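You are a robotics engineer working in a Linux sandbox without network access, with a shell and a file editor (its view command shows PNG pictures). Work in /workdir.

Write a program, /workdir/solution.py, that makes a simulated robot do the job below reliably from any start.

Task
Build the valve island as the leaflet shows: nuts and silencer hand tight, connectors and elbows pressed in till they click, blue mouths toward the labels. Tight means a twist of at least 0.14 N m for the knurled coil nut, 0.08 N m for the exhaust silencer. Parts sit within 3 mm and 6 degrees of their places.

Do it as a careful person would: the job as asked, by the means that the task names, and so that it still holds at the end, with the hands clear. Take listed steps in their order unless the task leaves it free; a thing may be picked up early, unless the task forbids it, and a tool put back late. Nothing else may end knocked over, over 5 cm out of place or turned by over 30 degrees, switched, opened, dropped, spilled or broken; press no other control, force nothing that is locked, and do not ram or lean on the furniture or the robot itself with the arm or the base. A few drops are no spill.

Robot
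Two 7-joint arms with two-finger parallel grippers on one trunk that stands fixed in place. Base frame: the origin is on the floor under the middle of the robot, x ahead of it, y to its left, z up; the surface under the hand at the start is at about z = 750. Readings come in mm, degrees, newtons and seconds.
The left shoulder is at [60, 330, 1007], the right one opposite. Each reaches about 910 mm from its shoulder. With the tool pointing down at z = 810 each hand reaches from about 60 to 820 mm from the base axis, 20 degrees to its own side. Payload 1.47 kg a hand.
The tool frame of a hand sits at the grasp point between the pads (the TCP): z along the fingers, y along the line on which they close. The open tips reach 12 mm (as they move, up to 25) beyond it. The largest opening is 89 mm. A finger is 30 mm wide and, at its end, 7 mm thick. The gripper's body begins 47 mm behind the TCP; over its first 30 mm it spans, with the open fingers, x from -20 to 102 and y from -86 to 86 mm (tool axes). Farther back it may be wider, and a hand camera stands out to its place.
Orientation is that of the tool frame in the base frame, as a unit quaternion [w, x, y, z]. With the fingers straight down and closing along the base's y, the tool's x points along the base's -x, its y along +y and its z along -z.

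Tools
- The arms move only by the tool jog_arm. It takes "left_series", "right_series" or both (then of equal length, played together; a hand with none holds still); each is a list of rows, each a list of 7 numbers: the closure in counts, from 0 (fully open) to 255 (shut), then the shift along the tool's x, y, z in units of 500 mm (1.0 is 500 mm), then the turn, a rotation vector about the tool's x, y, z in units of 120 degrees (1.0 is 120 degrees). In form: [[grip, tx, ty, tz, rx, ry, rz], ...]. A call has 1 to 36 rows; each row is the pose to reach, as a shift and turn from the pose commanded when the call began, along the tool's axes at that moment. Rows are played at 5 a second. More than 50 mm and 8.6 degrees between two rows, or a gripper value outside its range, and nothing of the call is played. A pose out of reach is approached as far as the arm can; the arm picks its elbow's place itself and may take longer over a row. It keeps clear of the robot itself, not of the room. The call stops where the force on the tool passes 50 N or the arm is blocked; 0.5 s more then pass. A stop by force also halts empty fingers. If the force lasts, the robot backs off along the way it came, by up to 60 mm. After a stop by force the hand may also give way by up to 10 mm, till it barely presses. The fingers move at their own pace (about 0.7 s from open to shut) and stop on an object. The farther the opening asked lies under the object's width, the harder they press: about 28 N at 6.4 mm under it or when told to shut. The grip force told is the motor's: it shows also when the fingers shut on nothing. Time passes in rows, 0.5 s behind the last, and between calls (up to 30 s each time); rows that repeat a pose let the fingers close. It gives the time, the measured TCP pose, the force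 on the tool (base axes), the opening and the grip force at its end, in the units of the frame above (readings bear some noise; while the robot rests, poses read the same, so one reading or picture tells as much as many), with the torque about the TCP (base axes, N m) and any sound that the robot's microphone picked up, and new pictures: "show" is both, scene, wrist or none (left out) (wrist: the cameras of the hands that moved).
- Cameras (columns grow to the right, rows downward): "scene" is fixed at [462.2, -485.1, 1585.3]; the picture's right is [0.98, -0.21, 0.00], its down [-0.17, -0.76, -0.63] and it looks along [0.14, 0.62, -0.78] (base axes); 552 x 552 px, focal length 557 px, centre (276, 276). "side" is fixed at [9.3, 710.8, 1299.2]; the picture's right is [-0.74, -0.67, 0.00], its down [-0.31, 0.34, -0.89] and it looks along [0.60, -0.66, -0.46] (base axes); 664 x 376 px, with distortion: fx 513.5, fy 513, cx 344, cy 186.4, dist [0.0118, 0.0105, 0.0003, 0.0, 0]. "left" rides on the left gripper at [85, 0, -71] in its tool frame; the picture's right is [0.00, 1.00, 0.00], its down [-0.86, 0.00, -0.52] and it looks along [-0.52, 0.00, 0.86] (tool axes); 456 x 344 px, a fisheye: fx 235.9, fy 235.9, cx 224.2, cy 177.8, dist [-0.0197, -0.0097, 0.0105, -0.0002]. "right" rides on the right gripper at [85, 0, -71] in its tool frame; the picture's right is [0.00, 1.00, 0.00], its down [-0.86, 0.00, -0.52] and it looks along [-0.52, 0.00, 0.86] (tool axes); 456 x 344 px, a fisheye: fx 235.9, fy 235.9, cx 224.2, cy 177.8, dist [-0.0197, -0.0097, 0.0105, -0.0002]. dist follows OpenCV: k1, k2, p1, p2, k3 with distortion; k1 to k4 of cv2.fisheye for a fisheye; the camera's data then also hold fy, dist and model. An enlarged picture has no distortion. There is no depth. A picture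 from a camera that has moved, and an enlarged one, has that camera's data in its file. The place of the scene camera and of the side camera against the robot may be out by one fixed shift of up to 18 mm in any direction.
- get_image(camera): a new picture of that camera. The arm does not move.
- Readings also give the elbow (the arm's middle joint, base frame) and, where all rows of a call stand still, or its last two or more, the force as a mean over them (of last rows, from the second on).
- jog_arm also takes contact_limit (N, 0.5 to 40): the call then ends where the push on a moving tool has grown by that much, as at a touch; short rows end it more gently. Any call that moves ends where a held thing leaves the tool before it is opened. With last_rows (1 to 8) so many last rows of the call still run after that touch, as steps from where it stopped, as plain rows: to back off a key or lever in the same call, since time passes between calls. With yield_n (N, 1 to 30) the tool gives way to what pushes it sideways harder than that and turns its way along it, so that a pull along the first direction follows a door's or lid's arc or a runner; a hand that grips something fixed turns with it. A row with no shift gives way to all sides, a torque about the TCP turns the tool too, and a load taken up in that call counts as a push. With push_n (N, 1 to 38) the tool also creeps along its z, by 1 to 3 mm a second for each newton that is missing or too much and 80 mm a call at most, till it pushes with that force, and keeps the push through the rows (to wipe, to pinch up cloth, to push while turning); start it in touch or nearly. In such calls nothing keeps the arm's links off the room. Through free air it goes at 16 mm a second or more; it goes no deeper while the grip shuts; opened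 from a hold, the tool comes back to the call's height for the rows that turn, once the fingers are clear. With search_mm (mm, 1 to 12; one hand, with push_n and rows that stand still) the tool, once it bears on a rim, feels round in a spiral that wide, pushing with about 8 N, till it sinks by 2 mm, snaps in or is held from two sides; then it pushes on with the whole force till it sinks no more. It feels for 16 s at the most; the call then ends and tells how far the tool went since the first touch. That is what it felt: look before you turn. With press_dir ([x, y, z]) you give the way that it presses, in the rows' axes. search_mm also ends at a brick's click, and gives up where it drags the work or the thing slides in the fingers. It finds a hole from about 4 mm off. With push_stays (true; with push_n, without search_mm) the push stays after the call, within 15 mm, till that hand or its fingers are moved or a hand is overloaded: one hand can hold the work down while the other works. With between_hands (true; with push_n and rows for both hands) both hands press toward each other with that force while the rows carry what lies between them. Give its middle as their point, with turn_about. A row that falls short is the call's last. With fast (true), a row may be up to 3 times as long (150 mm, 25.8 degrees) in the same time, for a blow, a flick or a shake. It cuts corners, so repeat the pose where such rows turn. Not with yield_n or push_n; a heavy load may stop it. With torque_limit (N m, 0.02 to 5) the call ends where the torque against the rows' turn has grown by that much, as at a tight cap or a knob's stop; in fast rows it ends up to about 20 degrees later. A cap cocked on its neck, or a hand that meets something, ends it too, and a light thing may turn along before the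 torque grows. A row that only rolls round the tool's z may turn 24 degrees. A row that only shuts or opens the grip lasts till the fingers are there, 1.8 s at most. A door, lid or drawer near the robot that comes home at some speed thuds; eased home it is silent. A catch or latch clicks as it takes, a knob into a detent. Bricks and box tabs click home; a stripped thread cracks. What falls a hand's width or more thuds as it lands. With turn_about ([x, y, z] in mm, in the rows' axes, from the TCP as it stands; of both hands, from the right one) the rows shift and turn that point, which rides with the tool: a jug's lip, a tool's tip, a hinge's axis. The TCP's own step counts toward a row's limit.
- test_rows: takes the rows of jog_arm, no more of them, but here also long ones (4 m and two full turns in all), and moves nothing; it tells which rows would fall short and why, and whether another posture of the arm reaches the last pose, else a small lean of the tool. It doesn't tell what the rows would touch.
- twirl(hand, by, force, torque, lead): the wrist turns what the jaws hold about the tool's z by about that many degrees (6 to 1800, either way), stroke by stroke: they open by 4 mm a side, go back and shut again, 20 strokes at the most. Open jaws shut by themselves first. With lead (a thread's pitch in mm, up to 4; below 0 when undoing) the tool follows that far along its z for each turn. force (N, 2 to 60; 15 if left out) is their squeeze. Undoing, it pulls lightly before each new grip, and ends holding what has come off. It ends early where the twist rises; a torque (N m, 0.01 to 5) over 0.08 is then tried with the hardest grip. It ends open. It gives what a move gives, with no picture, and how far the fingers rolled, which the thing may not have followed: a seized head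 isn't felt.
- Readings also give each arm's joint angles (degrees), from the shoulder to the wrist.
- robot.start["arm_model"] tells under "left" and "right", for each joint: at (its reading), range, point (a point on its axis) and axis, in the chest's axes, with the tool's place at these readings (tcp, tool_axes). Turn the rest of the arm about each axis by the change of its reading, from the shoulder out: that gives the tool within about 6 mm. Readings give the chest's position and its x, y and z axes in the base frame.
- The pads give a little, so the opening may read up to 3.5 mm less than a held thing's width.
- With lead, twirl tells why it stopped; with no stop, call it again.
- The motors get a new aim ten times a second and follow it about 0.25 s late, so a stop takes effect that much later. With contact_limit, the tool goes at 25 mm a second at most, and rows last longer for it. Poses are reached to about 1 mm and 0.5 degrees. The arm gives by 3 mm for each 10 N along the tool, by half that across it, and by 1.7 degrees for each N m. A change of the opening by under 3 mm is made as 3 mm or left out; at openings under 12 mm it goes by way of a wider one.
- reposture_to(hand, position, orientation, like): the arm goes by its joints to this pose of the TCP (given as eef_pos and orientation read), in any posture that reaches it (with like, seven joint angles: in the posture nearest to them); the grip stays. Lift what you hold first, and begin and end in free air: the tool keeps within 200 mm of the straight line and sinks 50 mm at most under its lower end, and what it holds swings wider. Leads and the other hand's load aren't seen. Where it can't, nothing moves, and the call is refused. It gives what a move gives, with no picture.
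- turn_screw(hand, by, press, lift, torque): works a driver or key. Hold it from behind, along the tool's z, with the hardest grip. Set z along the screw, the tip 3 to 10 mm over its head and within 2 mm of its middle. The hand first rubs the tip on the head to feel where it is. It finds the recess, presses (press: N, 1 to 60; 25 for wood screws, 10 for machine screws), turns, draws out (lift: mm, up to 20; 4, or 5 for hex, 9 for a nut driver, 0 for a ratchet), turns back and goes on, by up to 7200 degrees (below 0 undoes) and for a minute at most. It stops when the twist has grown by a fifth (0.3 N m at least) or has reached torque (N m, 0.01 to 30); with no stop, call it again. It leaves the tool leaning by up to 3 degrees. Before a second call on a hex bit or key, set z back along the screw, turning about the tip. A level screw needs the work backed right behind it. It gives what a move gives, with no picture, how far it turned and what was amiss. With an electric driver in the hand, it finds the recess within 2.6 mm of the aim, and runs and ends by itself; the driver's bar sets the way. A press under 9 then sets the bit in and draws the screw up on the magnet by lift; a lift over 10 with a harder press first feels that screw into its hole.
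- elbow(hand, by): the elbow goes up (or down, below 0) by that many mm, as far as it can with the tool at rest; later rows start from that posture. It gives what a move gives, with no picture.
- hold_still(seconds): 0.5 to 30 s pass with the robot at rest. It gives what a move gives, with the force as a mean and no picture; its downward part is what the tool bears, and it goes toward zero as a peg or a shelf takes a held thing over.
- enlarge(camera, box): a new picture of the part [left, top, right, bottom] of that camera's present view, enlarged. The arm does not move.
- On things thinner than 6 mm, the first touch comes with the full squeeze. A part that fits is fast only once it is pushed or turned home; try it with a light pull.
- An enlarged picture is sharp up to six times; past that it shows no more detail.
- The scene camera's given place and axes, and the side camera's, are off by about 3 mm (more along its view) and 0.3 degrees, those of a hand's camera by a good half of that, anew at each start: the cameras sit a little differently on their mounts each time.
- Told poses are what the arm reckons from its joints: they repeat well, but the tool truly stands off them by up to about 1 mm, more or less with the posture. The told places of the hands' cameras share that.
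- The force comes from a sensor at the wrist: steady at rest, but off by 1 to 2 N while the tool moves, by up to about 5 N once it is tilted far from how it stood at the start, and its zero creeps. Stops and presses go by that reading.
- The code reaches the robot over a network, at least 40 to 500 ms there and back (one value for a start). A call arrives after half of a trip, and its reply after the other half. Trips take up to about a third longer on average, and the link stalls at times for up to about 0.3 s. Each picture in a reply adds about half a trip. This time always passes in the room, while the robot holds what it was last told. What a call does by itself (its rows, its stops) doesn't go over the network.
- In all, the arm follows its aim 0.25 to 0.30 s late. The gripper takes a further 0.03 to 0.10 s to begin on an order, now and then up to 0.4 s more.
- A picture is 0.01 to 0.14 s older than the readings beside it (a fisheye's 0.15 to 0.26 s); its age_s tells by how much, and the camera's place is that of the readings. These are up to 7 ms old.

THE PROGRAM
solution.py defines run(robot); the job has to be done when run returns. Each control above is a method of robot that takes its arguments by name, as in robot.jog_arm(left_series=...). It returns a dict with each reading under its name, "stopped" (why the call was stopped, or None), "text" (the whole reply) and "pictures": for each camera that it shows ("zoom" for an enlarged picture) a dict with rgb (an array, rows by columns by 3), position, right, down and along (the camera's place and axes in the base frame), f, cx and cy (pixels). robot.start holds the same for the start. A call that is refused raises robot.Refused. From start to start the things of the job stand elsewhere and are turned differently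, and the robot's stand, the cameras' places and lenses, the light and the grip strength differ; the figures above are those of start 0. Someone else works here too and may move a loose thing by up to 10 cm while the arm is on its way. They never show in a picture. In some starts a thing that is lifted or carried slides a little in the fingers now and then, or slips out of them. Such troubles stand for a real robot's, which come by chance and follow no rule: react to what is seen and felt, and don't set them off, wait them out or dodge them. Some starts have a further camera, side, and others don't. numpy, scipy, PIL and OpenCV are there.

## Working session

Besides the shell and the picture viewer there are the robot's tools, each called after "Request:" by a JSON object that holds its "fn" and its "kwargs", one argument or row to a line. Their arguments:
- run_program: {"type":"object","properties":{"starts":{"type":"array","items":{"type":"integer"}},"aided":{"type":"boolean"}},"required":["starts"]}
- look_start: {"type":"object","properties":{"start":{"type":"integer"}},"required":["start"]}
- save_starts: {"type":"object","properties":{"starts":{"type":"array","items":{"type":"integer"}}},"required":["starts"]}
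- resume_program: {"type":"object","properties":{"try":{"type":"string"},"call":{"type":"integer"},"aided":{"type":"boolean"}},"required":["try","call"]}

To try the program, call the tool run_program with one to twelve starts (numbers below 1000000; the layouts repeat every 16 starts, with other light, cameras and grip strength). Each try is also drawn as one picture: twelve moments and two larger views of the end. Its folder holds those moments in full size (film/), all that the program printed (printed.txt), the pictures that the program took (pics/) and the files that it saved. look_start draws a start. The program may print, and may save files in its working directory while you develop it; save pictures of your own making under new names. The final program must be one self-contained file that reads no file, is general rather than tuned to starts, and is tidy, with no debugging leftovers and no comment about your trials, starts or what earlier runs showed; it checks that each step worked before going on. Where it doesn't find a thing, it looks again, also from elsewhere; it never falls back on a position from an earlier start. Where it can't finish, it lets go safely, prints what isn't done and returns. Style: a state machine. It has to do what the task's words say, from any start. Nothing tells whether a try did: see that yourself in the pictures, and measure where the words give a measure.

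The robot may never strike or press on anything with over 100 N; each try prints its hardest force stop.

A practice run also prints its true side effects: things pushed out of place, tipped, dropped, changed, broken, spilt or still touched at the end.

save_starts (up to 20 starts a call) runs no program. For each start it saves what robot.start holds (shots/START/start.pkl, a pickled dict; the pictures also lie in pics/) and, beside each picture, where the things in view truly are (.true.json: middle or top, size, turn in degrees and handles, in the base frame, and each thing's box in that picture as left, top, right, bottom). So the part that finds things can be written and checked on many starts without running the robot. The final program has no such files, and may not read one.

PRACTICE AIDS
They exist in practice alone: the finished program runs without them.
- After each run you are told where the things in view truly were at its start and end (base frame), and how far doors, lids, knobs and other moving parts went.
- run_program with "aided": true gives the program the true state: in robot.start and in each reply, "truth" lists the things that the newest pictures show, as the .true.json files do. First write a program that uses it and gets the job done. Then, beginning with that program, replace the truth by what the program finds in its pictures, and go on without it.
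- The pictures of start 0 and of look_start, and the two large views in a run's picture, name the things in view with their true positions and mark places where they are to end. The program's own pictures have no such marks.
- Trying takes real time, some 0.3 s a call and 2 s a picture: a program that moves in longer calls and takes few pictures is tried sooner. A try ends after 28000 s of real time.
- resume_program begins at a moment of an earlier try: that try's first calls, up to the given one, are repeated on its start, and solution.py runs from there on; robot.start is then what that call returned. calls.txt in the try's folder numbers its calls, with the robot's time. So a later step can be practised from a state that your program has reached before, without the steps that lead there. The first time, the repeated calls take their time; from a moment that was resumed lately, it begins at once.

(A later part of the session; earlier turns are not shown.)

```bash
cd /workdir && cat src/g_job.py
```

```text
# ------------------------------------------------------------------------------------------ the job

SURVEY = ((376, 1110, 0, 330), (511, 1090, 15, 560), (652, 1077, 30, 790))  # tool x, z and lean; the x looked at
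PARKED = (-25, -42, 0, 144, 0, 78)
TOUCH, PRESS = 5.0, 28.0
STROKE = 300.0
RETRY_OFFSETS = ((0, 0), (0, 0), (1.2, 0), (-1.2, 0), (0, 1.2), (0, -1.2))
MOST_SETBACKS, MOST_TRANSFERS = 9, 20   # for one part


class Setback(Exception):
    """A step didn't work out."""


def ensure(condition, trouble):
    if not condition:
        raise Setback(trouble)


class Job:
    """The state machine. Each state takes one step, checks it, and gives the state that follows."""

    def __init__(self, robot):
        self.robot = robot
        self.arms = [Arm(robot, hand) for hand in ("left", "right")]
        self.arm, self.world = self.arms[1], World()
        self.slot = self.transfer = self.target = None
        self.holding = self.calibrated = False
        self.setbacks = self.transfers = self.scans = self.misses = self.retakes = 0
        self.failed_picks = []

    def run(self):
        state = self.survey
        while state:
            try:
                state = state()
            except (Setback, self.robot.Refused) as trouble:
                print(f"{state.__name__}: {trouble}")
                self.setbacks += 1
                state = self.recover if self.setbacks < MOST_SETBACKS + 5 else None
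        missing = [slot.kind.name for slot in self.world.slots if not slot.filled]
        print("Not fitted: " + ", ".join(missing) if missing else "The valve island is built.")

    # Getting about

    def use(self, arm):
        if arm is not self.arm:
            self.park()
            self.arm = arm

    def park(self):
        self.travel(np.r_[PARKED, np.clip(self.arm.joints[6], -160, 160)])

    def travel(self, joints):
        arm, opening = self.arm, round(self.arm.width)
        cloud = [hand_points(opening), finger_points(opening)]
        if self.holding:
            cloud.append(carry(self.transfer.held, self.transfer.part.kind.points))
        route = Room(self.world.heights()).route(arm, joints, np.concatenate(cloud))
        ensure(route, "there is no clear way")
        rise, stops, sink = route
        ensure((rise < 1 or arm.lift(rise)) and all(map(arm.swing, stops)) and (sink < 1 or arm.lift(-sink)),
               "the arm was stopped on its way")

    def go(self, pose, near=None):
        (joints,), reached = self.arm.postures([pose], near, easy=False)
        ensure(reached, "the pose is out of reach")
        self.travel(joints)

    def go_high(self, x, z, lean):
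        """Goes high over the table, in each scan a little elsewhere."""
        aside = (265, 335, 195)[self.scans % 3]
        self.go(shift(x, aside * self.arm.side, z) @ turn(-lean * Y) @ turn(180 * Z) @ DOWN)

    def scan(self):
        """Pictures of the whole table from above."""
        views = []
        for arm in sorted(self.arms, key=lambda arm: arm is not self.arm):
            self.use(arm)
            for x, z, lean, ahead in SURVEY:
                self.go_high(x, z, lean)
                if arm.opening < WIDEST:
                    arm.grip(WIDEST)
                views += [arm.look((ahead, y * arm.side, TABLE), 170) for y in (130, 400)]
        self.scans += 1
        return views

    def views_round(self, point, half, count, height=190):
        """Pictures of the point from as nearly above as the arm gets, with the hand turned to as many sides."""
        arm, room = self.arm, Room(self.world.heights())
        homeward = (450 * X + 250 * arm.side * Y - point) * (1, 1, 0)
        for share in (0, 0.15, 0.3, 0.5, 0.75, 1):
            poses = [shift(*point + share * homeward) @ yaw @ DOWN @ shift(-35, 0, -height) for yaw in yaws(360, 20)]
            joints, good = Planner.workable(arm, np.array(poses), room)
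            if good.sum() > 3 * count:
                break
        joints = joints[good][joints[good, 6].argsort()]
        ensure(len(joints), "the place can't be looked at")
        chosen = np.linspace(0, len(joints) - 1, 2 * count + 1).round().astype(int)[1::2]
        views = []
        for posture in joints[chosen[::1 if arm.joints[6] < 0 else -1]]:
            self.travel(posture)
            views.append(arm.look(point, half))
        return views

    def use_nearest(self, point):
        self.use(min(self.arms, key=lambda arm: norm(arm.kinematics.points[0] - point) - 60 * (arm is self.arm)))

    def look_round(self, point, half=160, count=2):
        self.use_nearest(point)
        self.arm.grip(WIDEST)
        views = self.views_round(point, half, count, 220)
        for view in views:
            self.world.update(view)
        return views

    def planner(self):
        return Planner(self.world, self.arms, self.arm, self.world.manifold @ self.slot.seat, self.failed_picks)

    # Finding things

    def survey(self):
        views = self.scan()
        ensure(self.world.map_out(views), "the manifold or the holder strip wasn't found")
        for view in views:
            self.world.update(view)
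        return self.calibrate

    def calibrate(self):
        """Finds how each camera really sits on its hand, and the exact places of the manifold and the strip."""
        world = self.world
        for arm in sorted(self.arms, key=lambda arm: arm is not self.arm):
            self.use(arm)
            self.calibrate_on_manifold()
            self.calibrate_on_fingers()
        middle = carry(world.strip, 84 * X)
        self.use_nearest(middle)
        views = self.views_round(middle, 120, 1, height=150)
        world.strip = max((fit(STRIP, pose, views, world.loose_solids(), (3, 3, 0.5, 0, 0, 2), shift(*middle), (6, 4, 2, 1.5, 1))
                           for pose in (world.strip, world.strip @ shift(168) @ turn(180 * Z))), key=lambda found: found[1])[0]
        world.update(views[0])
        world.settle()
        self.calibrated = True
        return self.choose

    def calibrate_on_manifold(self):
        world = self.world
        views = self.views_round(world.middle, 135, 3)
        pose, support = fit(MANIFOLD + FIXTURE, world.manifold, views, world.loose_solids(), (3, 3, 0.5, 0, 0, 1),
                            shift(*world.middle), (5, 3, 2, 1.5, 1, 1), (1.5, 1.5, 1.5, 0.2, 0.2, 0.2))
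        ensure(support > 0.4, "the manifold wasn't seen well enough")
        world.fixture = world.manifold = pose
        for view in views:
            world.update(view)

    def calibrate_on_fingers(self):
        arm = self.arm
        self.go_high(*SURVEY[-1][:3])
        arm.grip(0)
        view = arm.look(carry(arm.pose, 15 * Z), 30)
        arm.grip(WIDEST)
        view.gripper = []
        seen, support = fit(SHUT_FINGERS, view.tool, [view], [], (0.8, 0.8, 0, 0, 0, 0), view.tool, (3, 2, 1, 1))
        ensure(support > 0.4, "the fingers weren't seen well enough")
        arm.camera.correction = inv(seen) @ view.tool @ arm.camera.correction

    def search(self):
        for view in self.scan():
            self.world.update(view)
        self.look_round(self.world.middle, count=3)
        return self.choose

    def choose(self):
        world = self.world
        slot = next((slot for slot in world.slots if not slot.filled), None)
        if slot is None:
            return self.review
        if slot is not self.slot:
            self.slot, self.transfers, self.setbacks, self.failed_picks = slot, 0, 0, []
        self.transfers += 1
        if self.transfers > MOST_TRANSFERS:
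            return self.withdraw
        planner = self.planner()
        strays = [part for part in world.loose if world.is_on_manifold(part)]
        self.transfer = (planner.plan([part for part in strays if part.kind is slot.kind], (planner.advance,))
                         or planner.plan(strays, (planner.clear_away,))
                         or planner.plan([part for part in world.loose if part.kind is slot.kind]))
        if self.transfer:
            return self.reach
        self.transfers += 2
        self.failed_picks = []
        return self.search

    # Taking a part

    def reach(self):
        """Goes over the part, looks at it from close by, and plans again from what that shows."""
        world, transfer = self.world, self.transfer
        self.use(transfer.arm)
        arm, sought = self.arm, transfer.part
        arm.grip(transfer.grasp.opening)
        self.go(shift(z=APPROACH) @ transfer.pick, transfer.joints)
        world.loose.remove(sought)
        world.update(arm.look(sought.middle, 65))
        found = [part for part in world.loose if part.kind is sought.kind and norm(part.middle - sought.middle) < 20]
        if not found:
            self.look_round(sought.middle)
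            return self.choose
        planner = self.planner()
        self.transfer = planner.plan(found, None if sought.kind is self.slot.kind else (planner.clear_away,))
        if not self.transfer:
            return self.choose
        if (self.transfer.arm is arm and is_near(self.transfer.pick, transfer.pick, 15, 25)
                and abs(self.transfer.joints - arm.joints).max() < 60):
            return self.grasp
        self.transfers += 1
        return self.reach if self.transfers < MOST_TRANSFERS else self.withdraw

    def grasp(self):
        arm, transfer = self.arm, self.transfer
        arm.opening = transfer.grasp.opening
        self.failed_picks.append(transfer.pick)
        offset = arm.move_exactly(shift(z=APPROACH - 15) @ transfer.pick)
        arm.move(offset @ transfer.pick, stride=5, contact_limit=TOUCH)
        ensure(arm.pose[2, 3] < transfer.pick[2, 3] + 2.5, "the fingers met something on their way down")
        arm.grip(0)
        self.check_grip()
        held = inv(arm.pose) @ transfer.pick @ transfer.held
        transfer.held = shift(*(held - transfer.held)[:3, 3] * (1, 0, 1)) @ transfer.held
        ensure(arm.lift(18, stride=5, contact_limit=12), "the part didn't come free")
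        self.failed_picks.pop()
        self.world.loose.remove(transfer.part)
        self.holding = True
        return self.carry

    def check_grip(self):
        ensure(abs(self.arm.width - self.transfer.grasp.width + 0.5) < 3.5, "the part isn't held as it should be")

    def carry(self):
        transfer = self.transfer
        self.check_grip()
        self.go(transfer.tool_over_goal(transfer.hover), transfer.goal_joints)
        self.check_grip()
        self.misses = self.retakes = self.arm.clicks = 0
        return self.align

    # Putting it in place

    def align(self):
        """Measures, in one picture, how the part lies in the fingers and where its goal is."""
        arm, world, transfer = self.arm, self.world, self.transfer
        kind = transfer.part.kind
        view = arm.look(carry(arm.pose @ transfer.held, kind.middle) - transfer.hover / 2 * Z, 60)
        self.check_grip()
        if transfer.place != "table":
            self.measure_hold(view)
        view.gripper += placed(kind.shroud, arm.pose @ transfer.held)
        if transfer.place == "seat":
            seat = self.measure_seat(view)
            transfer.goal = shift(*seat[:3, 3]) @ turn(yaw_of(transfer.goal) * Z) if kind.turns else seat
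        elif transfer.place == "hole":
            strip, support = fit(STRIP, world.strip, [view], world.loose_solids(), (1.5, 1.5, 0.3, 0, 0, 0.5),
                                 shift(*transfer.goal[:3, 3]))
            ensure(support > 0.3, "the strip wasn't seen")
            transfer.goal, world.strip = strip @ inv(world.strip) @ transfer.goal, strip
        world.update(view)
        ensure(all(norm(part.middle - carry(transfer.goal, kind.middle)) > kind.radius + 15 for part in world.loose),
               "another part lies in the way")
        ensure(Room(world.heights()).takes_hand(self.tool_at_goal()[None], transfer.grasp, None)[0],
               "there is no room for the hand")
        return self.lower

    def measure_hold(self, view):
        """The part lies as it was taken, but for a small level error, unless a slid part fits the picture better."""
        transfer = self.transfer
        kind, others = transfer.part.kind, self.world.fixed_solids() + self.world.loose_solids()
        pads = view.tool @ shift(z=finger_tip(transfer.grasp.width) - 8)
        level = pads @ turn(np.degrees(np.arcsin(transfer.pick[2, 0])) * -Y)
        expected = view.tool @ transfer.held
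        pose, support = fit(kind.solids, expected, [view], others, (1, 0.3, 0.2, 0, 0, 0.5), level, (2.5, 1.5, 1))
        if support < 0.8:
            slides = [pads @ shift(x) @ turn(pitch * Y) @ inv(pads) @ expected
                      for x, pitch in ((0, 0), (-6, 0), (6, 0), (0, -15), (0, 15))]
            slid, better = max((fit(kind.solids, slide, [view], others, (3, 0.3, 3, 0, 6, 0.5), pads, (4, 4, 2.5, 1.5, 1))
                                for slide in slides), key=lambda found: found[1])
            if better > support + 0.12:
                pose, support = slid, better
        ensure(support > 0.4, "the part wasn't seen in the fingers")
        transfer.held = inv(view.tool) @ pose
        planned = inv(transfer.grasp.tool) @ shift(*kind.middle)
        threaded = transfer.place == "seat" and kind.turns
        ensure(is_near(transfer.held @ shift(*kind.middle), planned, 7, 4 if threaded else 12)
               and (not threaded or abs(transfer.held[0, 3]) < 2), "the part has slid in the fingers")

    def measure_seat(self, view):
        """The seat's pose; a connector's goes by the coil that it plugs onto."""
        world, slot = self.world, self.slot
        others = world.surroundings() + world.loose_solids()
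        about = shift(*(world.manifold @ slot.seat)[:3, 3])
        pose, support = fit(world.island(slot), world.manifold, [view], others, (1.5, 1.5, 0.4, 0, 0, 0.4), about)
        ensure(support > 0.3, "the manifold wasn't seen")
        world.manifold = pose
        if slot.kind is not CONNECTOR:
            return pose @ slot.seat
        coil = next(other for other in world.slots if other.kind is COIL and other.seat[0, 3] == slot.seat[0, 3])
        base = fit(COIL.solids, pose @ coil.seat, [view], world.fixed_solids(coil), (0.5, 0.5, 0, 0, 0, 1.5))[0]
        return base @ inv(coil.seat) @ slot.seat

    def tool_at_goal(self):
        """A part with a thread is turned about an upright tool, whichever way it leans in the fingers."""
        transfer = self.transfer
        if transfer.place != "seat" or not transfer.part.kind.turns:
            return transfer.tool_over_goal(0)
        tool = transfer.goal @ transfer.grasp.tool
        return shift(*(transfer.goal - tool @ transfer.held)[:3, 3]) @ tool

    def lower(self):
        """Lowers the part till it touches; the height tells whether it has gone in or stands on a rim."""
        arm, transfer = self.arm, self.transfer
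        kind = transfer.part.kind
        self.target = shift(*RETRY_OFFSETS[self.misses]) @ self.tool_at_goal()
        offset = arm.move_exactly(shift(z=transfer.entry + (15 if transfer.place == "table" else 5)) @ self.target)
        beyond = {"seat": 1.5, "hole": 0, "table": 5}[transfer.place]
        arm.move(offset @ shift(z=-beyond) @ self.target, stride=1.3, contact_limit=TOUCH if kind.turns else 2 * TOUCH)
        self.check_grip()
        if transfer.place == "table":
            return self.release
        if self.height() > 2.5 + kind.bite * (transfer.place == "seat"):
            return self.back_off
        return self.fasten() if transfer.place == "seat" else self.release

    def fasten(self):
        kind = self.slot.kind
        return self.press if kind.clicks else self.screw if kind.turns else self.release

    def height(self):
        """How far the part stands over its goal."""
        return self.arm.pose[2, 3] - self.target[2, 3]

    def back_off(self):
        arm, transfer = self.arm, self.transfer
        if not arm.move(shift(z=transfer.hover - self.height()) @ arm.pose, stride=5, contact_limit=2 * TOUCH):
            return self.release
        self.misses += 1
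        ensure(self.misses < len(RETRY_OFFSETS), "the part doesn't go in")
        return self.align

    def press(self):
        """Presses the part in till it clicks."""
        arm = self.arm
        for force in (PRESS, PRESS + 10):
            arm.lift(-self.height() - 18, stride=1.0, contact_limit=force)
            arm.move(arm.pose)
            if arm.clicks:
                return self.release
        return self.back_off

    def screw(self):
        """Turns the part down stroke by stroke, till it has twice borne more than its twist."""
        arm, kind = self.arm, self.slot.kind
        self.holding = False
        strokes, borne = round(kind.turns * 360 / STROKE), 0
        for stroke in range(strokes + 9):
            fast = stroke > strokes + 3
            if not arm.roll(min(self.wrist_room(), STROKE), lead=1, fast=fast, torque_limit=1.15 * kind.twist):
                borne += 1
                if borne == 2:
                    return self.release
                arm.roll(min(self.wrist_room(), 180))
            self.regrip()
        raise Setback("the thread doesn't get tight")

    def wrist_room(self):
        return 165 - self.arm.joints[6] * self.arm.screw_sense

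    def regrip(self):
        """Lets go, turns back, and takes the part again on the seat's axis."""
        arm, transfer = self.arm, self.transfer
        arm.grip(transfer.grasp.opening)
        arm.roll(self.wrist_room() - STROKE)
        upright = turn(yaw_of(arm.aim @ inv(transfer.grasp.tool)) * Z)
        arm.move(shift(*transfer.goal[:3, 3] + 1.3 * Z) @ upright @ transfer.grasp.tool)
        arm.grip(0)
        self.check_grip()

    def release(self):
        arm, transfer = self.arm, self.transfer
        arm.grip(transfer.grasp.opening)
        self.holding = False
        if transfer.place != "seat":
            self.world.loose.append(transfer.settled())
        self.target = arm.aim
        ensure(arm.lift(APPROACH - 10, stride=12), "the hand didn't come free")
        return self.inspect if transfer.place == "seat" else self.choose

    def inspect(self):
        slot = self.slot
        view = self.arm.look(carry(self.world.manifold @ slot.seat, slot.kind.middle), 60)
        self.measure_seat(view)
        ensure(self.sits_well(slot, [view]), "the part doesn't sit in its place")
        slot.filled = True
        return self.choose

    def sits_well(self, slot, views):
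        seat = self.world.manifold @ slot.seat
        pose, support = fit(slot.kind.solids, seat, views, self.world.fixed_solids(slot) + self.world.loose_solids(),
                            (0.3, 0.3, 2, 0.5, 0.5, 3 * bool(slot.kind.period)))
        return support > 0.35 and is_near(seat, pose, 2.8, 6)

    # Setbacks and the end

    def recover(self):
        """Empties the hand, takes it up, and looks for what may have moved."""
        arm, transfer = self.arm, self.transfer
        if self.holding and arm.width > 4:
            return self.put_down
        self.holding = False
        if transfer and arm.opening < transfer.grasp.opening:
            arm.grip(transfer.grasp.opening)
        if arm.pose[2, 3] < TABLE + 130:
            arm.move(shift(z=TABLE + 140 - arm.pose[2, 3]) @ arm.pose, stride=5, contact_limit=PRESS)
        if self.setbacks >= MOST_SETBACKS:
            return self.withdraw
        return self.search if self.calibrated else self.survey

    def put_down(self):
        """Takes a part that can't be fitted as it is held back to the table; failing that, sets it down on the spot."""
        arm = self.arm
        transfer = self.setbacks < MOST_SETBACKS + 2 and self.planner().to_table(self.transfer)
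        if transfer:
            transfer.grasp = replace(transfer.grasp, width=arm.width + 0.5)
            self.transfer = transfer
            return self.carry
        arm.lift(TABLE + 25 - arm.pose[2, 3], stride=5, contact_limit=TOUCH)
        self.holding = False
        return self.recover

    def review(self):
        """Looks the whole island over once more."""
        world = self.world
        views = self.look_round(world.middle + 20 * Z, 130)
        world.manifold = fit(world.island(), world.manifold, views, world.surroundings(), (1.5, 1.5, 0.4, 0, 0, 0.4),
                             shift(*world.middle))[0]
        for slot in world.slots:
            slot.filled = self.sits_well(slot, views)
        return self.withdraw

    def withdraw(self):
        self.park()


def run(robot):
    Job(robot).run()
```

```bash
cd /workdir && cat dev/spy.py dev/mk.sh dev/ed.py dev/brief.sh dev/ins.py dev/cache.py dev/lf.py dev/replay.py; ls runs | tail -30; df -h /workdir | tail -1
```

```text
# ---- practice only
import pickle, time, sys, traceback
np.set_printoptions(precision=1, suppress=True, linewidth=200)
LOG = open('log.txt', 'w', buffering=1)
def log(*a): print(*a, file=LOG)
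class Spy:
    def __init__(s, robot):
        s._r = robot; s.start = robot.start; s.Refused = robot.Refused; s.n = 0; s.truth = {}; s.time = 0
        s.rec = open('replies.pkl', 'wb') if type(robot).__name__ != 'Fake' else None
        s.keep(robot.start)
    def keep(s, r):
        if s.rec:
            if isinstance(r, dict): r = dict(r, pictures={k: dict(p, rgb=cv2.imencode('.png', p['rgb'])[1]) for k, p in r.get('pictures', {}).items()})
            pickle.dump(r, s.rec); s.rec.flush()
    def __getattr__(s, name):
        def call(**k):
            s.n += 1
            try: r = getattr(s._r, name)(**k)
            except s.Refused as e:
                s.keep(str(e)); log(f'    #{s.n} {name} REFUSED {str(e)[:150]}'); raise
            s.keep(r); s.time = r.get('time', s.time)
            if isinstance(r.get('truth'), list): s.last_truth = r['truth']
            if name not in ('enlarge', 'hold_still'):
                h = k.get('hand') or ('left' if 'left_series' in k else 'right')
                extra = [l for l in r['text'].split('\n') if 'heard' in l or 'reach' in l]
                log(f"    #{s.n} {name[:3]} {h[0]} t{r['time']:.0f} {np.array(r[h+'_eef_pos'])} F{r[h+'_force']} M{r[h+'_wrist_torque'][2]} w{r[h+'_gripper_width']}/{r[h+'_gripper_force']} J{np.round(r[h+'_joint angles']).astype(int).tolist()}",
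                    {a: b for a, b in k.items() if ('limit' in a or a == 'fast') and b} or '', (r['stopped'] or '').replace('the force on the tool changed by as much as was asked; the commanded pose','CONTACT')[:70], *extra)
            return r
        return call
_fit = fit
def fit(solids, pose, views, others, spread, about=None, *a, **k):
    out = _fit(solids, pose, views, others, spread, about, *a, **k)
    who = sys._getframe(1).f_code.co_name
    if who not in ('identify', 'update', 'locate'):
        A = shift(*pose[:3, 3]) if about is None else about; D = inv(A) @ out[0] @ inv(pose) @ A
        log(f'    fit {who} #{SPY.n} support {out[1]:.2f} moved {D[:3, 3]} {turn_vector(D)}')
    return out
def truth_of(kind, point):
    T = [t for t in getattr(SPY, 'last_truth', []) if kind.name in t['name'].split()[-1]]
    if not T: return ''
    t = min(T, key=lambda t: norm(np.array(t['centre']) - point))
    return f"TRUTH {t['centre']} yaw {t['yaw']} tilt {t['tilt']} z {t['foot_top_z']} vs {point}"
def _wrap(name):
    old = getattr(Job, name)
    def state(self):
        t = self.transfer
        log(f'{name} t{SPY.time:.0f} cpu{time.process_time():.0f}', f'{t.arm.hand} {t.part.kind.name} {t.part.middle} up{t.part.up} -> {t.place} {t.goal[:3,3]} pen{t.grasp.penalty:.0f}' if name in ('reach', 'grasp') else '',
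            truth_of(t.part.kind, t.part.middle) if name == 'grasp' else '')
        try: nxt = old(self)
        except Setback as e: log('SETBACK', name, e); raise
        if name == 'align': log('   ', truth_of(t.part.kind, carry(self.arm.pose @ t.held, t.part.kind.middle)), 'goal', t.goal[:3, 3], round(yaw_of(t.goal), 1))
        if name in ('lower', 'press'): log(f'    height {self.height():.1f}')
        if name == 'inspect': log('   ', truth_of(t.part.kind, carry(t.goal, t.part.kind.middle)))
        if name in ('calibrate', 'search', 'survey'): log('   ', self.world.manifold[:3, 3], self.world.strip[:3, 3], [(p.kind.name, p.middle.round().astype(int).tolist()) for p in self.world.loose])
        return nxt
    state.__name__ = name
    setattr(Job, name, state)
for _n in 'survey calibrate search choose reach grasp carry align lower back_off press screw tighten release inspect push_home put_down recover review withdraw'.split():
    if hasattr(Job, _n): _wrap(_n)
def run(robot):
    global SPY, JOB
    SPY = Spy(robot); JOB = Job(SPY)
    try: JOB.run()
    except Exception: log(traceback.format_exc()); raise
    log(f'END t{SPY.time:.0f} cpu{time.process_time():.0f} calls {SPY.n} setbacks {JOB.setbacks}')
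cd /workdir; cat src/*.py > solution.py; [ "$1" = clean ] || cat dev/spy.py >> solution.py; python3 -c "compile(open('solution.py').read(),'s','exec')"; wc -l solution.py
def sub(f,a,b):
    f='/workdir/src/'+f+'.py' if '/' not in f else f
    s=open(f).read(); assert s.count(a)==1,(f,a,s.count(a)); open(f,'w').write(s.replace(a,b))
def between(f,a,z,b):
    f='/workdir/src/'+f+'.py' if '/' not in f else f
    s=open(f).read(); assert s.count(a)==1,(f,a,s.count(a)); i=s.index(a); j=s.index(z,i) if z else len(s); open(f,'w').write(s[:i]+b+s[j:])
# brief.sh log : one line per interesting event
grep -E "^(grasp|back_off|SETBACK|search|recover|put_down|push_home|END)|height|measure_hold|sits_well|WOULD|TRUTH|heard|REFUSED|out of reach" $1 | sed -E 's/ +/ /g; s/\[ /[/g; s/TRUTH/T/; s/ cpu[0-9]+//; s/fit measure_hold/hold/; s/fit sits_well/sits/; s/support //; s/ J\[[^]]*\]//'
"""ins.py logs : every lowering: kind, place, height, sideways shift and force in it"""
import re,sys,numpy as np
for p in sys.argv[1:]:
    L=open(p).read().split('\n'); print(p); out={}
    for i,l in enumerate(L):
        if l.startswith('grasp'): w=l.split(); key=(w[4],re.search(r'-> (\w+)',l)[1]); hand=w[3][0]
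        if l.startswith('put_down'): key=(key[0],'table')
        if l.startswith('lower') and key[1]!='table':
            j=next(k for k in range(i,len(L)) if 'height' in L[k] or 'SETBACK' in L[k])
            if 'SETB' in L[j]: continue
            g=lambda s:(np.array(re.search(r't\d+ \[([^\]]*)\]',s)[1].split(),float),np.array(eval(re.search(r'F(\[[^\]]*\])',s)[1])))
            C=[s for s in L[i:j] if s.startswith('    #')]
            a,b=g(C[-2]),g(C[-1]); d=b[0]-a[0]; f=b[1]-a[1]
            out.setdefault(key,[]).append(f"{hand}{float(L[j].split()[1]):.1f}({d[0]:.1f},{d[1]:.1f}|{f[0]:.0f},{f[1]:.0f})")
    for k,v in out.items(): print('  ',*k,*v)
"""cache.py run : replays a run and keeps its fits (and the close looks at loose parts) in tmp/f<run>.pkl"""
exec(open('/workdir/dev/replay.py').read())
G=globals(); name=sys.argv[1]
d=glob.glob(f'/workdir/runs/{name}*')[0]; os.chdir('/workdir/tmp')
exec(compile(open(d+'/solution.py').read(),d+'/solution.py','exec'),G)
OUT=[]
def sv(v): return dict(v.__dict__,camera=copy.deepcopy(v.camera.__dict__),gripper=[s.__dict__ for s in v.gripper],colours=None,rgb=np.uint8(np.clip(v.rgb+.5,0,255)))
def keep(who,solids,pose,views,others,spread,about,out):
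    OUT.append(dict(who=who,n=SPY.n,solids=[s.__dict__ for s in solids],pose=pose,views=[sv(v) for v in views],others=[s.__dict__ for s in others],spread=spread,about=about,out=out,
      truth=getattr(SPY,'last_truth',None),kind=next((k.name for k in KINDS if k.solids is solids),None),filled=[s.filled for s in JOB.world.slots],manifold=JOB.world.manifold,
      place=JOB.transfer and JOB.transfer.place,grasp=JOB.transfer and JOB.transfer.grasp.__dict__,hand=JOB.arm.hand,mount=JOB.arm.camera.mount))
inner=_fit
def hook(solids,pose,views,others,spread,about=None,*a,**k):
    out=inner(solids,pose,views,others,spread,about,*a,**k); who=sys._getframe(2).f_code.co_name
    if who not in('identify','update','locate'): keep(who,solids,pose,views,others,spread,about,out)
    return out
_fit=hook
_look=Arm.look
def look(s,*a):
    global LAST; LAST=_look(s,*a); return LAST
Arm.look=look
_g=Job.grasp
def grasp(s):
    p=s.transfer.part; keep('loose',p.kind.solids,p.pose,[LAST],s.world.fixed_solids()+s.world.loose_solids(p),None,None,(p.pose,1)); return _g(s)
Job.grasp=grasp
try: run(Fake(d,10**6))
except Done: pass
pickle.dump(OUT,open(f'/workdir/tmp/f{name}.pkl','wb')); print(len(OUT))
"""loads cached fits with the present sources"""
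import sys,pickle,glob
sys.path.insert(0,'/workdir')
exec(open('/workdir/dev/replay.py').read())
for _f in sorted(glob.glob('/workdir/src/*.py')): exec(compile(open(_f).read(),_f,'exec'))
np.set_printoptions(precision=2,suppress=True,linewidth=200)
def _obj(C,d):
    o=C.__new__(C); o.__dict__.update(d); return o
def load(name,want=lambda f:True):
    out=[]
    for d in pickle.load(open(f'/workdir/tmp/f{name}.pkl','rb')):
        if not want(d): continue
        vs=[]
        for v in d['views']:
            v=_obj(View,v); v.camera=_obj(Camera,v.camera); v.gripper=[_obj(Solid,s) for s in v.gripper]; v.rgb=v.rgb.astype(np.float32); v.colours=v.classify(); vs.append(v)
        d['views']=vs; d['others']=[_obj(Solid,s) for s in d['others']]; d['solids']=[_obj(Solid,s) for s in d['solids']]
        d['K']=next((k for k in KINDS if k.name==d['kind']),None); out.append(d)
    return out
G=globals()
"""replay(run) re-runs that run's own solution on its recorded replies; FITS collects the calls of fit."""
import sys,os,pickle,glob,copy
sys.path.insert(0,'/workdir')
import numpy as np, cv2
from mont import mont
class Done(BaseException): pass
class Fake:
    replay=True
    class Refused(Exception): pass
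    def __init__(s,d,upto): s.f=open(d+'/replies.pkl','rb'); s.n=-1; s.upto=upto; s.start=s.next()
    def next(s):
        s.n+=1
        if s.n>s.upto: raise Done
        try: r=pickle.load(s.f)
        except EOFError: raise Done
        if isinstance(r,str): raise s.Refused(r)
        r['pictures']={k:dict(p,rgb=cv2.imdecode(p['rgb'],1)) for k,p in r['pictures'].items()}
        return r
    def __getattr__(s,n): return lambda **k: s.next()
def replay(run,upto=10**6,G=None,want=lambda who,n:True):
    d=glob.glob(f'/workdir/runs/{run}*')[0]; G=G if G is not None else {}; os.chdir('/workdir/tmp')
    exec(compile(open(d+'/solution.py').read(),d+'/solution.py','exec'),G)
    FITS=[]; inner=G['_fit']
    def hook(solids,pose,views,others,spread,about=None,*a,**k):
        out=inner(solids,pose,views,others,spread,about,*a,**k); who=sys._getframe(2).f_code.co_name
        if who not in('identify','update','locate') and want(who,G['SPY'].n):
            vs=[copy.copy(v) for v in views]
            for v in vs: v.gripper=list(v.gripper); v.camera=copy.deepcopy(v.camera)
            FITS.append(dict(who=who,n=G['SPY'].n,solids=solids,pose=pose,views=vs,others=others,spread=spread,about=about,out=out,truth=getattr(G['SPY'],'last_truth',None)))
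        return out
    G['_fit']=hook
    try: G['run'](Fake(d,upto))
    except Done: pass
    os.chdir('/workdir'); return FITS
def overlay(G,v,solids,others,scale=2,crop=True,reach=4):
    im=cv2.resize(np.uint8(np.clip((v.rgb/255)**0.7*255,0,255))[...,::-1],None,fx=scale,fy=scale,interpolation=cv2.INTER_CUBIC)
    p,n,i,o=G['outline'](v,solids,others,3); px=v.project(p); off,cl=G['find_edges'](v,px,n,i,o,reach)
    for q,f,c in zip((px+.5)*scale-.5,off,cl):
        cv2.circle(im,tuple((q*16).round().astype(int)),14,(0,255,0) if abs(f)<1.2 and c>.4 else (0,0,255) if c>.4 else (255,0,255),-1,cv2.LINE_AA,4)
    if crop and len(px):
        c=(px.min(0)+px.max(0))/2*scale; r=(px.max(0)-px.min(0)).max()/2*scale+20
        im=cv2.getRectSubPix(im,(int(2*r),int(2*r)),tuple(map(float,c)))
    return im
021_start6
022_start6
023_start6
024_start6
025_start0
025_start10
025_start11
025_start12
025_start13
025_start14
025_start2
025_start4
025_start5
025_start7
025_start8
025_start9
026_start6
027_start6
028_start6
029_start6
030_start0
030_start2
030_start4
030_start5
030_start7
030_start8
031_start0
031_start10
031_start5
031_start8
/dev/vda        252G  3.1G   79G   4% /
```

```bash
cd /workdir && ls runs/031_start0 && python3 dev/ins.py runs/031_start*/log.txt; tail -3 runs/031_start*/log.txt | cut -c1-200; cat runs/031_start0/printed.txt | head
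```

```text
calls.txt
film
film.png
log.txt
pics
printed.txt
replies.pkl
solution.py
runs/031_start0/log.txt
   coil seat l-0.0(1.0,-0.1|0,-0) l-0.2(0.6,-0.1|-0,0) l-0.1(0.2,0.2|-1,-0) l26.8(0.2,-0.1|-0,-0) l0.1(0.1,0.2|-1,1)
   nut seat l5.5(0.7,0.0|-0,0) l5.9(-0.3,0.0|0,0) l6.1(-0.5,-0.1|1,0) l6.5(-0.7,0.2|0,0)
   silencer hole l0.2(0.3,0.0|-0,0)
   silencer seat r3.8(0.7,-0.7|-0,-0)
   connector seat l5.6(0.4,-0.5|0,-0) l5.5(0.0,-0.2|0,0) l5.5(0.8,-0.3|1,-0) l5.7(0.1,0.0|1,0)
   elbow hole l0.4(0.2,0.5|0,1) l0.4(0.6,0.4|-0,-0) l-0.1(0.7,-0.2|2,1) r-0.2(-0.2,0.7|0,0)
   elbow seat l14.4(-0.1,0.3|0,0) l14.2(0.7,-0.1|-1,0) l15.0(0.4,0.5|-0,0) l1.0(0.9,-0.3|-1,0) l0.9(1.8,-0.2|-2,1) l14.4(0.1,0.4|0,0) l1.2(-0.2,0.0|-3,1) r1.4(0.5,0.5|-2,-2)
runs/031_start10/log.txt
   coil seat r-0.0(0.7,0.4|-0,0) l27.9(-0.6,0.8|-1,1) l0.4(-0.2,-0.3|-2,1) r-0.2(-0.4,0.4|3,-1) l26.8(0.1,-0.7|-0,0) l26.9(-0.1,-0.2|-0,0) l28.1(-1.1,-0.4|-1,0) l3.2(0.8,0.4|0,3) l2.1(0.7,-1.0|-2,-1)
   nut seat l6.1(0.0,1.0|0,-1) l6.2(0.2,-0.4|0,-0) l6.0(0.1,0.3|0,-0) l6.6(0.3,0.4|0,0)
   silencer hole r0.4(1.1,-1.3|-0,-0)
   silencer seat r4.2(-0.1,0.0|-0,-0)
   connector seat l5.1(0.6,0.2|0,0) r5.3(1.1,-0.1|1,0) r5.8(0.9,1.1|1,0) l6.4(1.9,-0.1|1,0)
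   elbow hole r-0.4(0.0,-0.1|0,0) l0.6(-0.9,-0.4|0,-2)
   elbow seat r14.7(0.2,0.2|-0,0) r14.4(-0.1,0.4|-0,-0) r15.1(-0.4,0.4|-0,-0) r1.4(0.8,0.3|-1,-0) r1.2(1.1,0.1|-2,-1)
runs/031_start5/log.txt
   coil seat r0.5(0.9,0.5|-1,-1) r39.2(0.4,0.1|-0,-1) r38.7(0.1,0.3|-0,-0) r38.7(0.5,0.4|-0,-0) r38.6(0.2,0.0|0,-0) r38.6(0.3,0.1|0,-0) r39.2(-0.2,0.1|0,0) r38.7(0.9,0.4|-0,-0) r38.9(0.9,0.3|0,0) r38.9(0.8,0.5|0,0) r39.0(0.6,-0.6|-1,0) r39.0(-0.3,0.8|0,-0) r38.7(0.6,0.4|-0,-0) r38.9(0.7,0.5|-0,-0) r38.4(0.0,0.4|-0,-0) r38.6(0.4,0.4|0,-0) r38.2(0.2,0.0|-0,0) r38.4(-0.3,0.6|0,0) r38.5(1.0,0.1|0,0) r38.8(0.6,0.7|-1,-0) r38.6(0.7,0.2|-0,-0) r38.8(0.5,0.3|0,0) r39.0(0.9,0.4|0,0) r38.8(0.1,0.3|-0,-0) r38.7(0.9,0.9|0,-0) r39.0(0.4,0.3|-0,-0) r39.0(1.0,-0.2|0,-0) r38.6(0.5,0.5|-0,-0) r38.6(0.8,1.1|-0,-0) r38.7(0.6,0.5|0,0) r38.6(0.5,0.3|0,-0) r39.3(0.8,0.4|0,-0) r39.1(-0.1,1.0|0,0) r39.3(0.4,0.1|-0,-0) r39.3(0.0,0.1|0,0) r39.2(1.2,0.5|0,0) r39.2(-0.1,-0.1|0,0) r38.9(0.0,1.1|-0,-0) r38.7(0.2,0.0|0,0) r38.7(0.4,0.5|0,0) r38.7(0.4,0.1|0,0) r39.1(1.1,1.0|0,0) r39.3(0.3,0.0|0,-0) r38.3(0.4,-0.1|0,-0) r38.7(0.0,0.0|-0,-0) r38.9(0.7,0.6|0,-0) r38.9(1.1,0.7|0,-0) r38.9(1.1,0.7|-0,-0) r38.8(0.6,0.5|-0,-0) r39.3(0.3,-0.2|0,-0) r39.2(-0.3,-0.3|0,0) r39.2(1.0,0.8|0,0) r39.4(0.0,-0.2|0,0) r39.3(-0.1,0.2|-0,-0) r39.4(0.8,0.3|-0,0) r38.9(0.6,1.5|-0,-0) r38.6(0.5,0.1|0,0) r38.6(0.8,0.8|-0,0) r38.5(0.7,0.7|-0,-0) r38.5(0.7,0.3|-0,-0) r38.1(0.1,0.1|-0,-0) r38.5(0.4,-0.1|0,-0) r38.7(0.1,0.7|-0,0) r38.6(0.2,1.5|-0,-0) r38.6(0.9,0.0|-0,-0) r38.5(0.2,0.3|-1,-0) r38.7(1.1,0.9|0,-0)
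runs/031_start8/log.txt
   coil seat r0.4(-0.8,0.6|-1,-1) r0.7(-0.2,0.1|-1,-1) l-0.0(0.0,0.1|1,-1) l-0.1(-0.5,-0.9|-1,1)
   nut seat l6.4(-0.4,0.7|0,-0) l5.8(0.3,0.3|-0,0) l6.4(0.1,0.1|-0,0) l5.2(-0.2,-0.1|-0,-0)
   silencer hole r0.5(1.6,0.0|-0,0)
   silencer seat r3.9(0.2,0.0|-0,-0)
   connector seat r5.9(1.1,0.1|1,0) r5.8(1.0,0.1|0,-0) r5.4(0.7,-0.3|1,0) r5.5(0.8,-0.4|1,0)
   elbow hole r-0.0(0.8,-0.2|0,0) r0.5(-0.1,-0.1|-0,0) r0.0(0.1,0.6|0,0) l-0.3(0.3,0.5|-1,-0)
   elbow seat r15.0(-0.2,-0.7|-0,0) r1.5(0.4,-0.2|-2,-2) r1.9(0.4,0.2|-2,-1) r1.3(0.3,0.2|-2,-1) r1.4(-0.1,0.6|-3,-2)
The valve island is built.tail: option used in invalid context -- 3
```

View /workdir/start0/pics/000_scene.png

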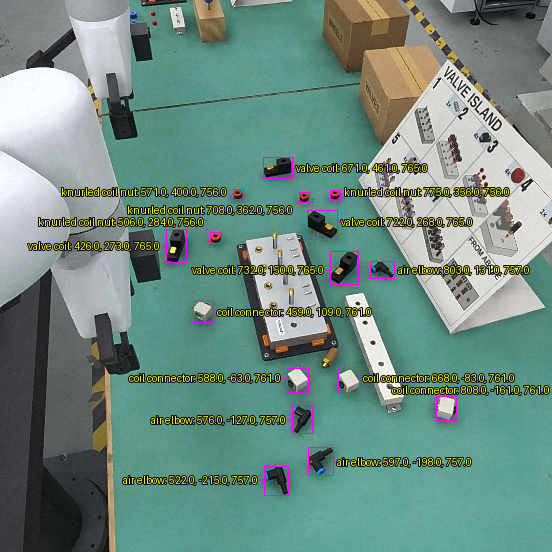

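```bash
cd /workdir && cat dev/ba.py | head -120; cp -r src tmp/src_031
```

```text
exec(open('/workdir/dev/lf.py').read())
from scipy.optimize import least_squares
P=dict(c_hx=11,c_y0=-15,c_y1=15,c_h=30,c_y2=45,c_sh=12,c_bx=5.5,c_b0=24,c_b1=38,c_bt=21,c_bore=4.8,c_in=0.2,c_ty=14.8,
 n_r=10.2,n_z0=2.2,n_h=13,n_bore=4.8,n_top=10.1,
 s_r=8,s_z0=12.8,s_h=39,s_hex=7.6,s_hz=7.3,s_tr=4.8,s_top=6.8,s_z1=37.5,
 k_hx=11,k_hy=13.5,k_h=22.5,k_hex=6,k_top=27,k_mx=4.5,k_my=10,k_mw=1.3,k_z0=0,k_in=.2,
 e_r=6.9,e_z0=16,e_z1=37.5,e_top=4.5,e_h=40,e_sr=3.9,e_mr=6.5,e_mz=32,e_b0=-22,e_b1=-18,e_br=7,e_hole=3,e_tm=4.5)
def model(p):
    class q: pass
    q.__dict__ if 0 else [setattr(q,k,v) for k,v in p.items()]
    return dict(
    coil=[block(BLACK,(-q.c_hx,q.c_hx),(q.c_y0,15),(0,q.c_h),.8),block(BLACK,(-q.c_hx,q.c_hx),(14,q.c_y2),(0,q.c_sh),.8),block(YELLOW,(-q.c_bx,q.c_bx),(q.c_b0,q.c_b1),(q.c_sh,q.c_bt),.4),
      block(WHITE,(-8.5,8.5),(q.c_y0-.05,q.c_y0+.1),(9,21)),circle(BLACK,q.c_bore,(0,0,q.c_h)),block(BLACK,(.2-q.c_hx,q.c_hx-.2),(q.c_y0+.2,q.c_ty),(q.c_h,q.c_h),mark=True)],
    nut=[rod(RED,[(q.n_r-.4,q.n_z0),(q.n_r,q.n_z0+.4),(q.n_r,q.n_h-.4),(q.n_r-.4,q.n_h)]),rod(RED,[(7,0),(7,q.n_z0)]),circle(RED,q.n_bore,(0,0,q.n_h)),circle(RED,q.n_top,(0,0,q.n_h))],
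    silencer=[rod(BROWN,[(q.s_r,q.s_z0),(q.s_r,q.s_z1),(q.s_top,q.s_h)]),rod(YELLOW,[(q.s_hex,q.s_hz),(q.s_hex,q.s_z0)]),rod(YELLOW,[(q.s_tr-.8,0),(q.s_tr,.8),(q.s_tr,q.s_hz)]),circle(BROWN,q.s_top,(0,0,q.s_h))],
    connector=[block(WHITE,(-q.k_hx,q.k_hx),(-q.k_hy,q.k_hy),(q.k_z0,q.k_h),1.2),rod(BLACK,[(q.k_hex,q.k_h),(q.k_hex,q.k_top)],sides=6),
      *(block(YELLOW,(-q.k_mx,q.k_mx),(y-q.k_mw,y+q.k_mw),(q.k_h-.1,q.k_h+.1)) for y in(-q.k_my,q.k_my)),
],
    elbow=[rod(BLACK,[(q.e_r,q.e_z0),(q.e_r,q.e_z1),(q.e_top,q.e_h)]),rod(BLACK,[(q.e_sr-.8,0),(q.e_sr,.8),(q.e_sr,q.e_z0)]),rod(BLACK,[(q.e_mr,q.e_b1),(q.e_mr,0)],(0,0,q.e_mz),axis=1),
      rod(BLUE,[(q.e_br-.8,q.e_b0),(q.e_br,q.e_b0+1),(q.e_br,q.e_b1-1),(q.e_br-.8,q.e_b1)],(0,0,q.e_mz),axis=1),rod(BLACK,[(q.e_hole,q.e_b0-.05),(q.e_hole,q.e_b0+.1)],(0,0,q.e_mz),axis=1),circle(BLACK,q.e_tm,(0,0,q.e_h))])
F=[f for r in('031_start0','031_start8') for f in load(r,lambda f:f['who'] in('loose','measure_hold','sits_well'))]; F=[f for f in F if len(f['views'])==1]
obs=[]
for f in F:
    v=f['views'][0]; K=f['K']
    pose=f['pose'] if f['who']=='sits_well' else f['out'][0]
    sp={'loose':(3,3,.5,.3,.3,5),'measure_hold':(1.5,1.5,.6,.7,.7,1),'sits_well':(.4,.4,.2,.4,.4,2)}[f['who']]
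    obs.append(dict(v=v,k=K.name,pose=pose,about=shift(*carry(pose,K.middle)),sp=np.array(sp),x=np.zeros(6),others=f['others'],who=f['who'],n=f['n']))
def posed(o,x): return o['about']@nudge(x)@inv(o['about'])@o['pose']
def marks(o,M,reach):
    S=placed(M[o['k']],posed(o,o['x'])); v=o['v']; p,n,i,ou=outline(v,S,o['others'],3); px=v.project(p)
    sup=np.array([(v.project(s.points)@n.T).max(0)-(px*n).sum(1) for s in S]); sup[np.array([s.colour for s in S])[:,None]!=i]=1e3
    sup=abs(sup); sup+=np.array([[1e-3*(s.mark!=(a==b)) for a,b in zip(i,ou)] for s in S])
    off,cl=find_edges(v,px,n,i,ou,reach); o['m']=(sup.argmin(0),n,((px+n*off[:,None])*n).sum(1),cl,carry(inv(v.frame()),p)[:,2]/v.focal)
def res(o,M,x):
    idx,n,e,cl,sc=o['m']; T=posed(o,x); r=np.zeros(len(idx))
    for j,s in enumerate(M[o['k']]):
        w=idx==j
        if w.any(): r[w]=(o['v'].project(carry(T,s.points))@n[w].T).max(0)-e[w]
    return r*sc
D={}; P0=dict(P); names=list(P)
for it,reach in enumerate((6,5,4,4,3,3)):
    M=model(P); Ms=[model({**P,k:P[k]+.02}) for k in names]; N=len(names)
    H=np.eye(N)/1.5**2; g=np.array([(P[k]-P0[k]) for k in names])/1.5**2; back=[]; tot=[]
    for o in obs:
        marks(o,M,reach); r=res(o,M,o['x']); tol=.5 if it<2 else .25
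        Jp=np.stack([(res(o,m,o['x'])-r)/.02 if k[0]=={'connector':'k'}.get(o['k'],o['k'][0]) else 0*r for k,m in zip(names,Ms)],1); Jx=np.stack([(res(o,M,o['x']+.02*e)-r)/.02 for e in np.eye(6)],1)
        w=o['m'][3]/(tol**2+r**2)*min(1,60/len(r))
        A=(Jx.T*w)@Jx+np.diag(1/o['sp']**2); B=(Jx.T*w)@Jp; b=(Jx.T*w)@r+o['x']/o['sp']**2
        H+=(Jp.T*w)@Jp-B.T@np.linalg.solve(A,B); g+=(Jp.T*w)@r-B.T@np.linalg.solve(A,b); back.append((A,B,b)); tot.append(np.median(abs(r)))
    d=-np.linalg.solve(H,g)
    for k,x in zip(names,d): P[k]+=x
    for o,(A,B,b) in zip(obs,back): o['x']=o['x']-np.linalg.solve(A,b+B@d)
    print(it,np.mean(tot))
sd=np.sqrt(np.diag(np.linalg.inv(H)))
print('; '.join(f'{k} {P[k]:.2f}±{s:.2f}' for k,s in zip(names,sd)))
M=model(P); pick=[next(o for o in obs if o['k']==k and o['who']==w) for w in('loose','measure_hold','sits_well') for k in M]
mont([overlay(G,o['v'],placed(M[o['k']],posed(o,o['x'])),o['others'],5) for o in pick],'tmp/m.png',5,380)
for o in obs:
    R=o['pose'][:3,:3]; D.setdefault((o['k'],o['who']),[]).append(np.r_[R.T@o['x'][:3],R.T@o['x'][3:]])
for k,v in D.items(): print(k,len(v),np.mean(v,0),np.std(v,0))
```

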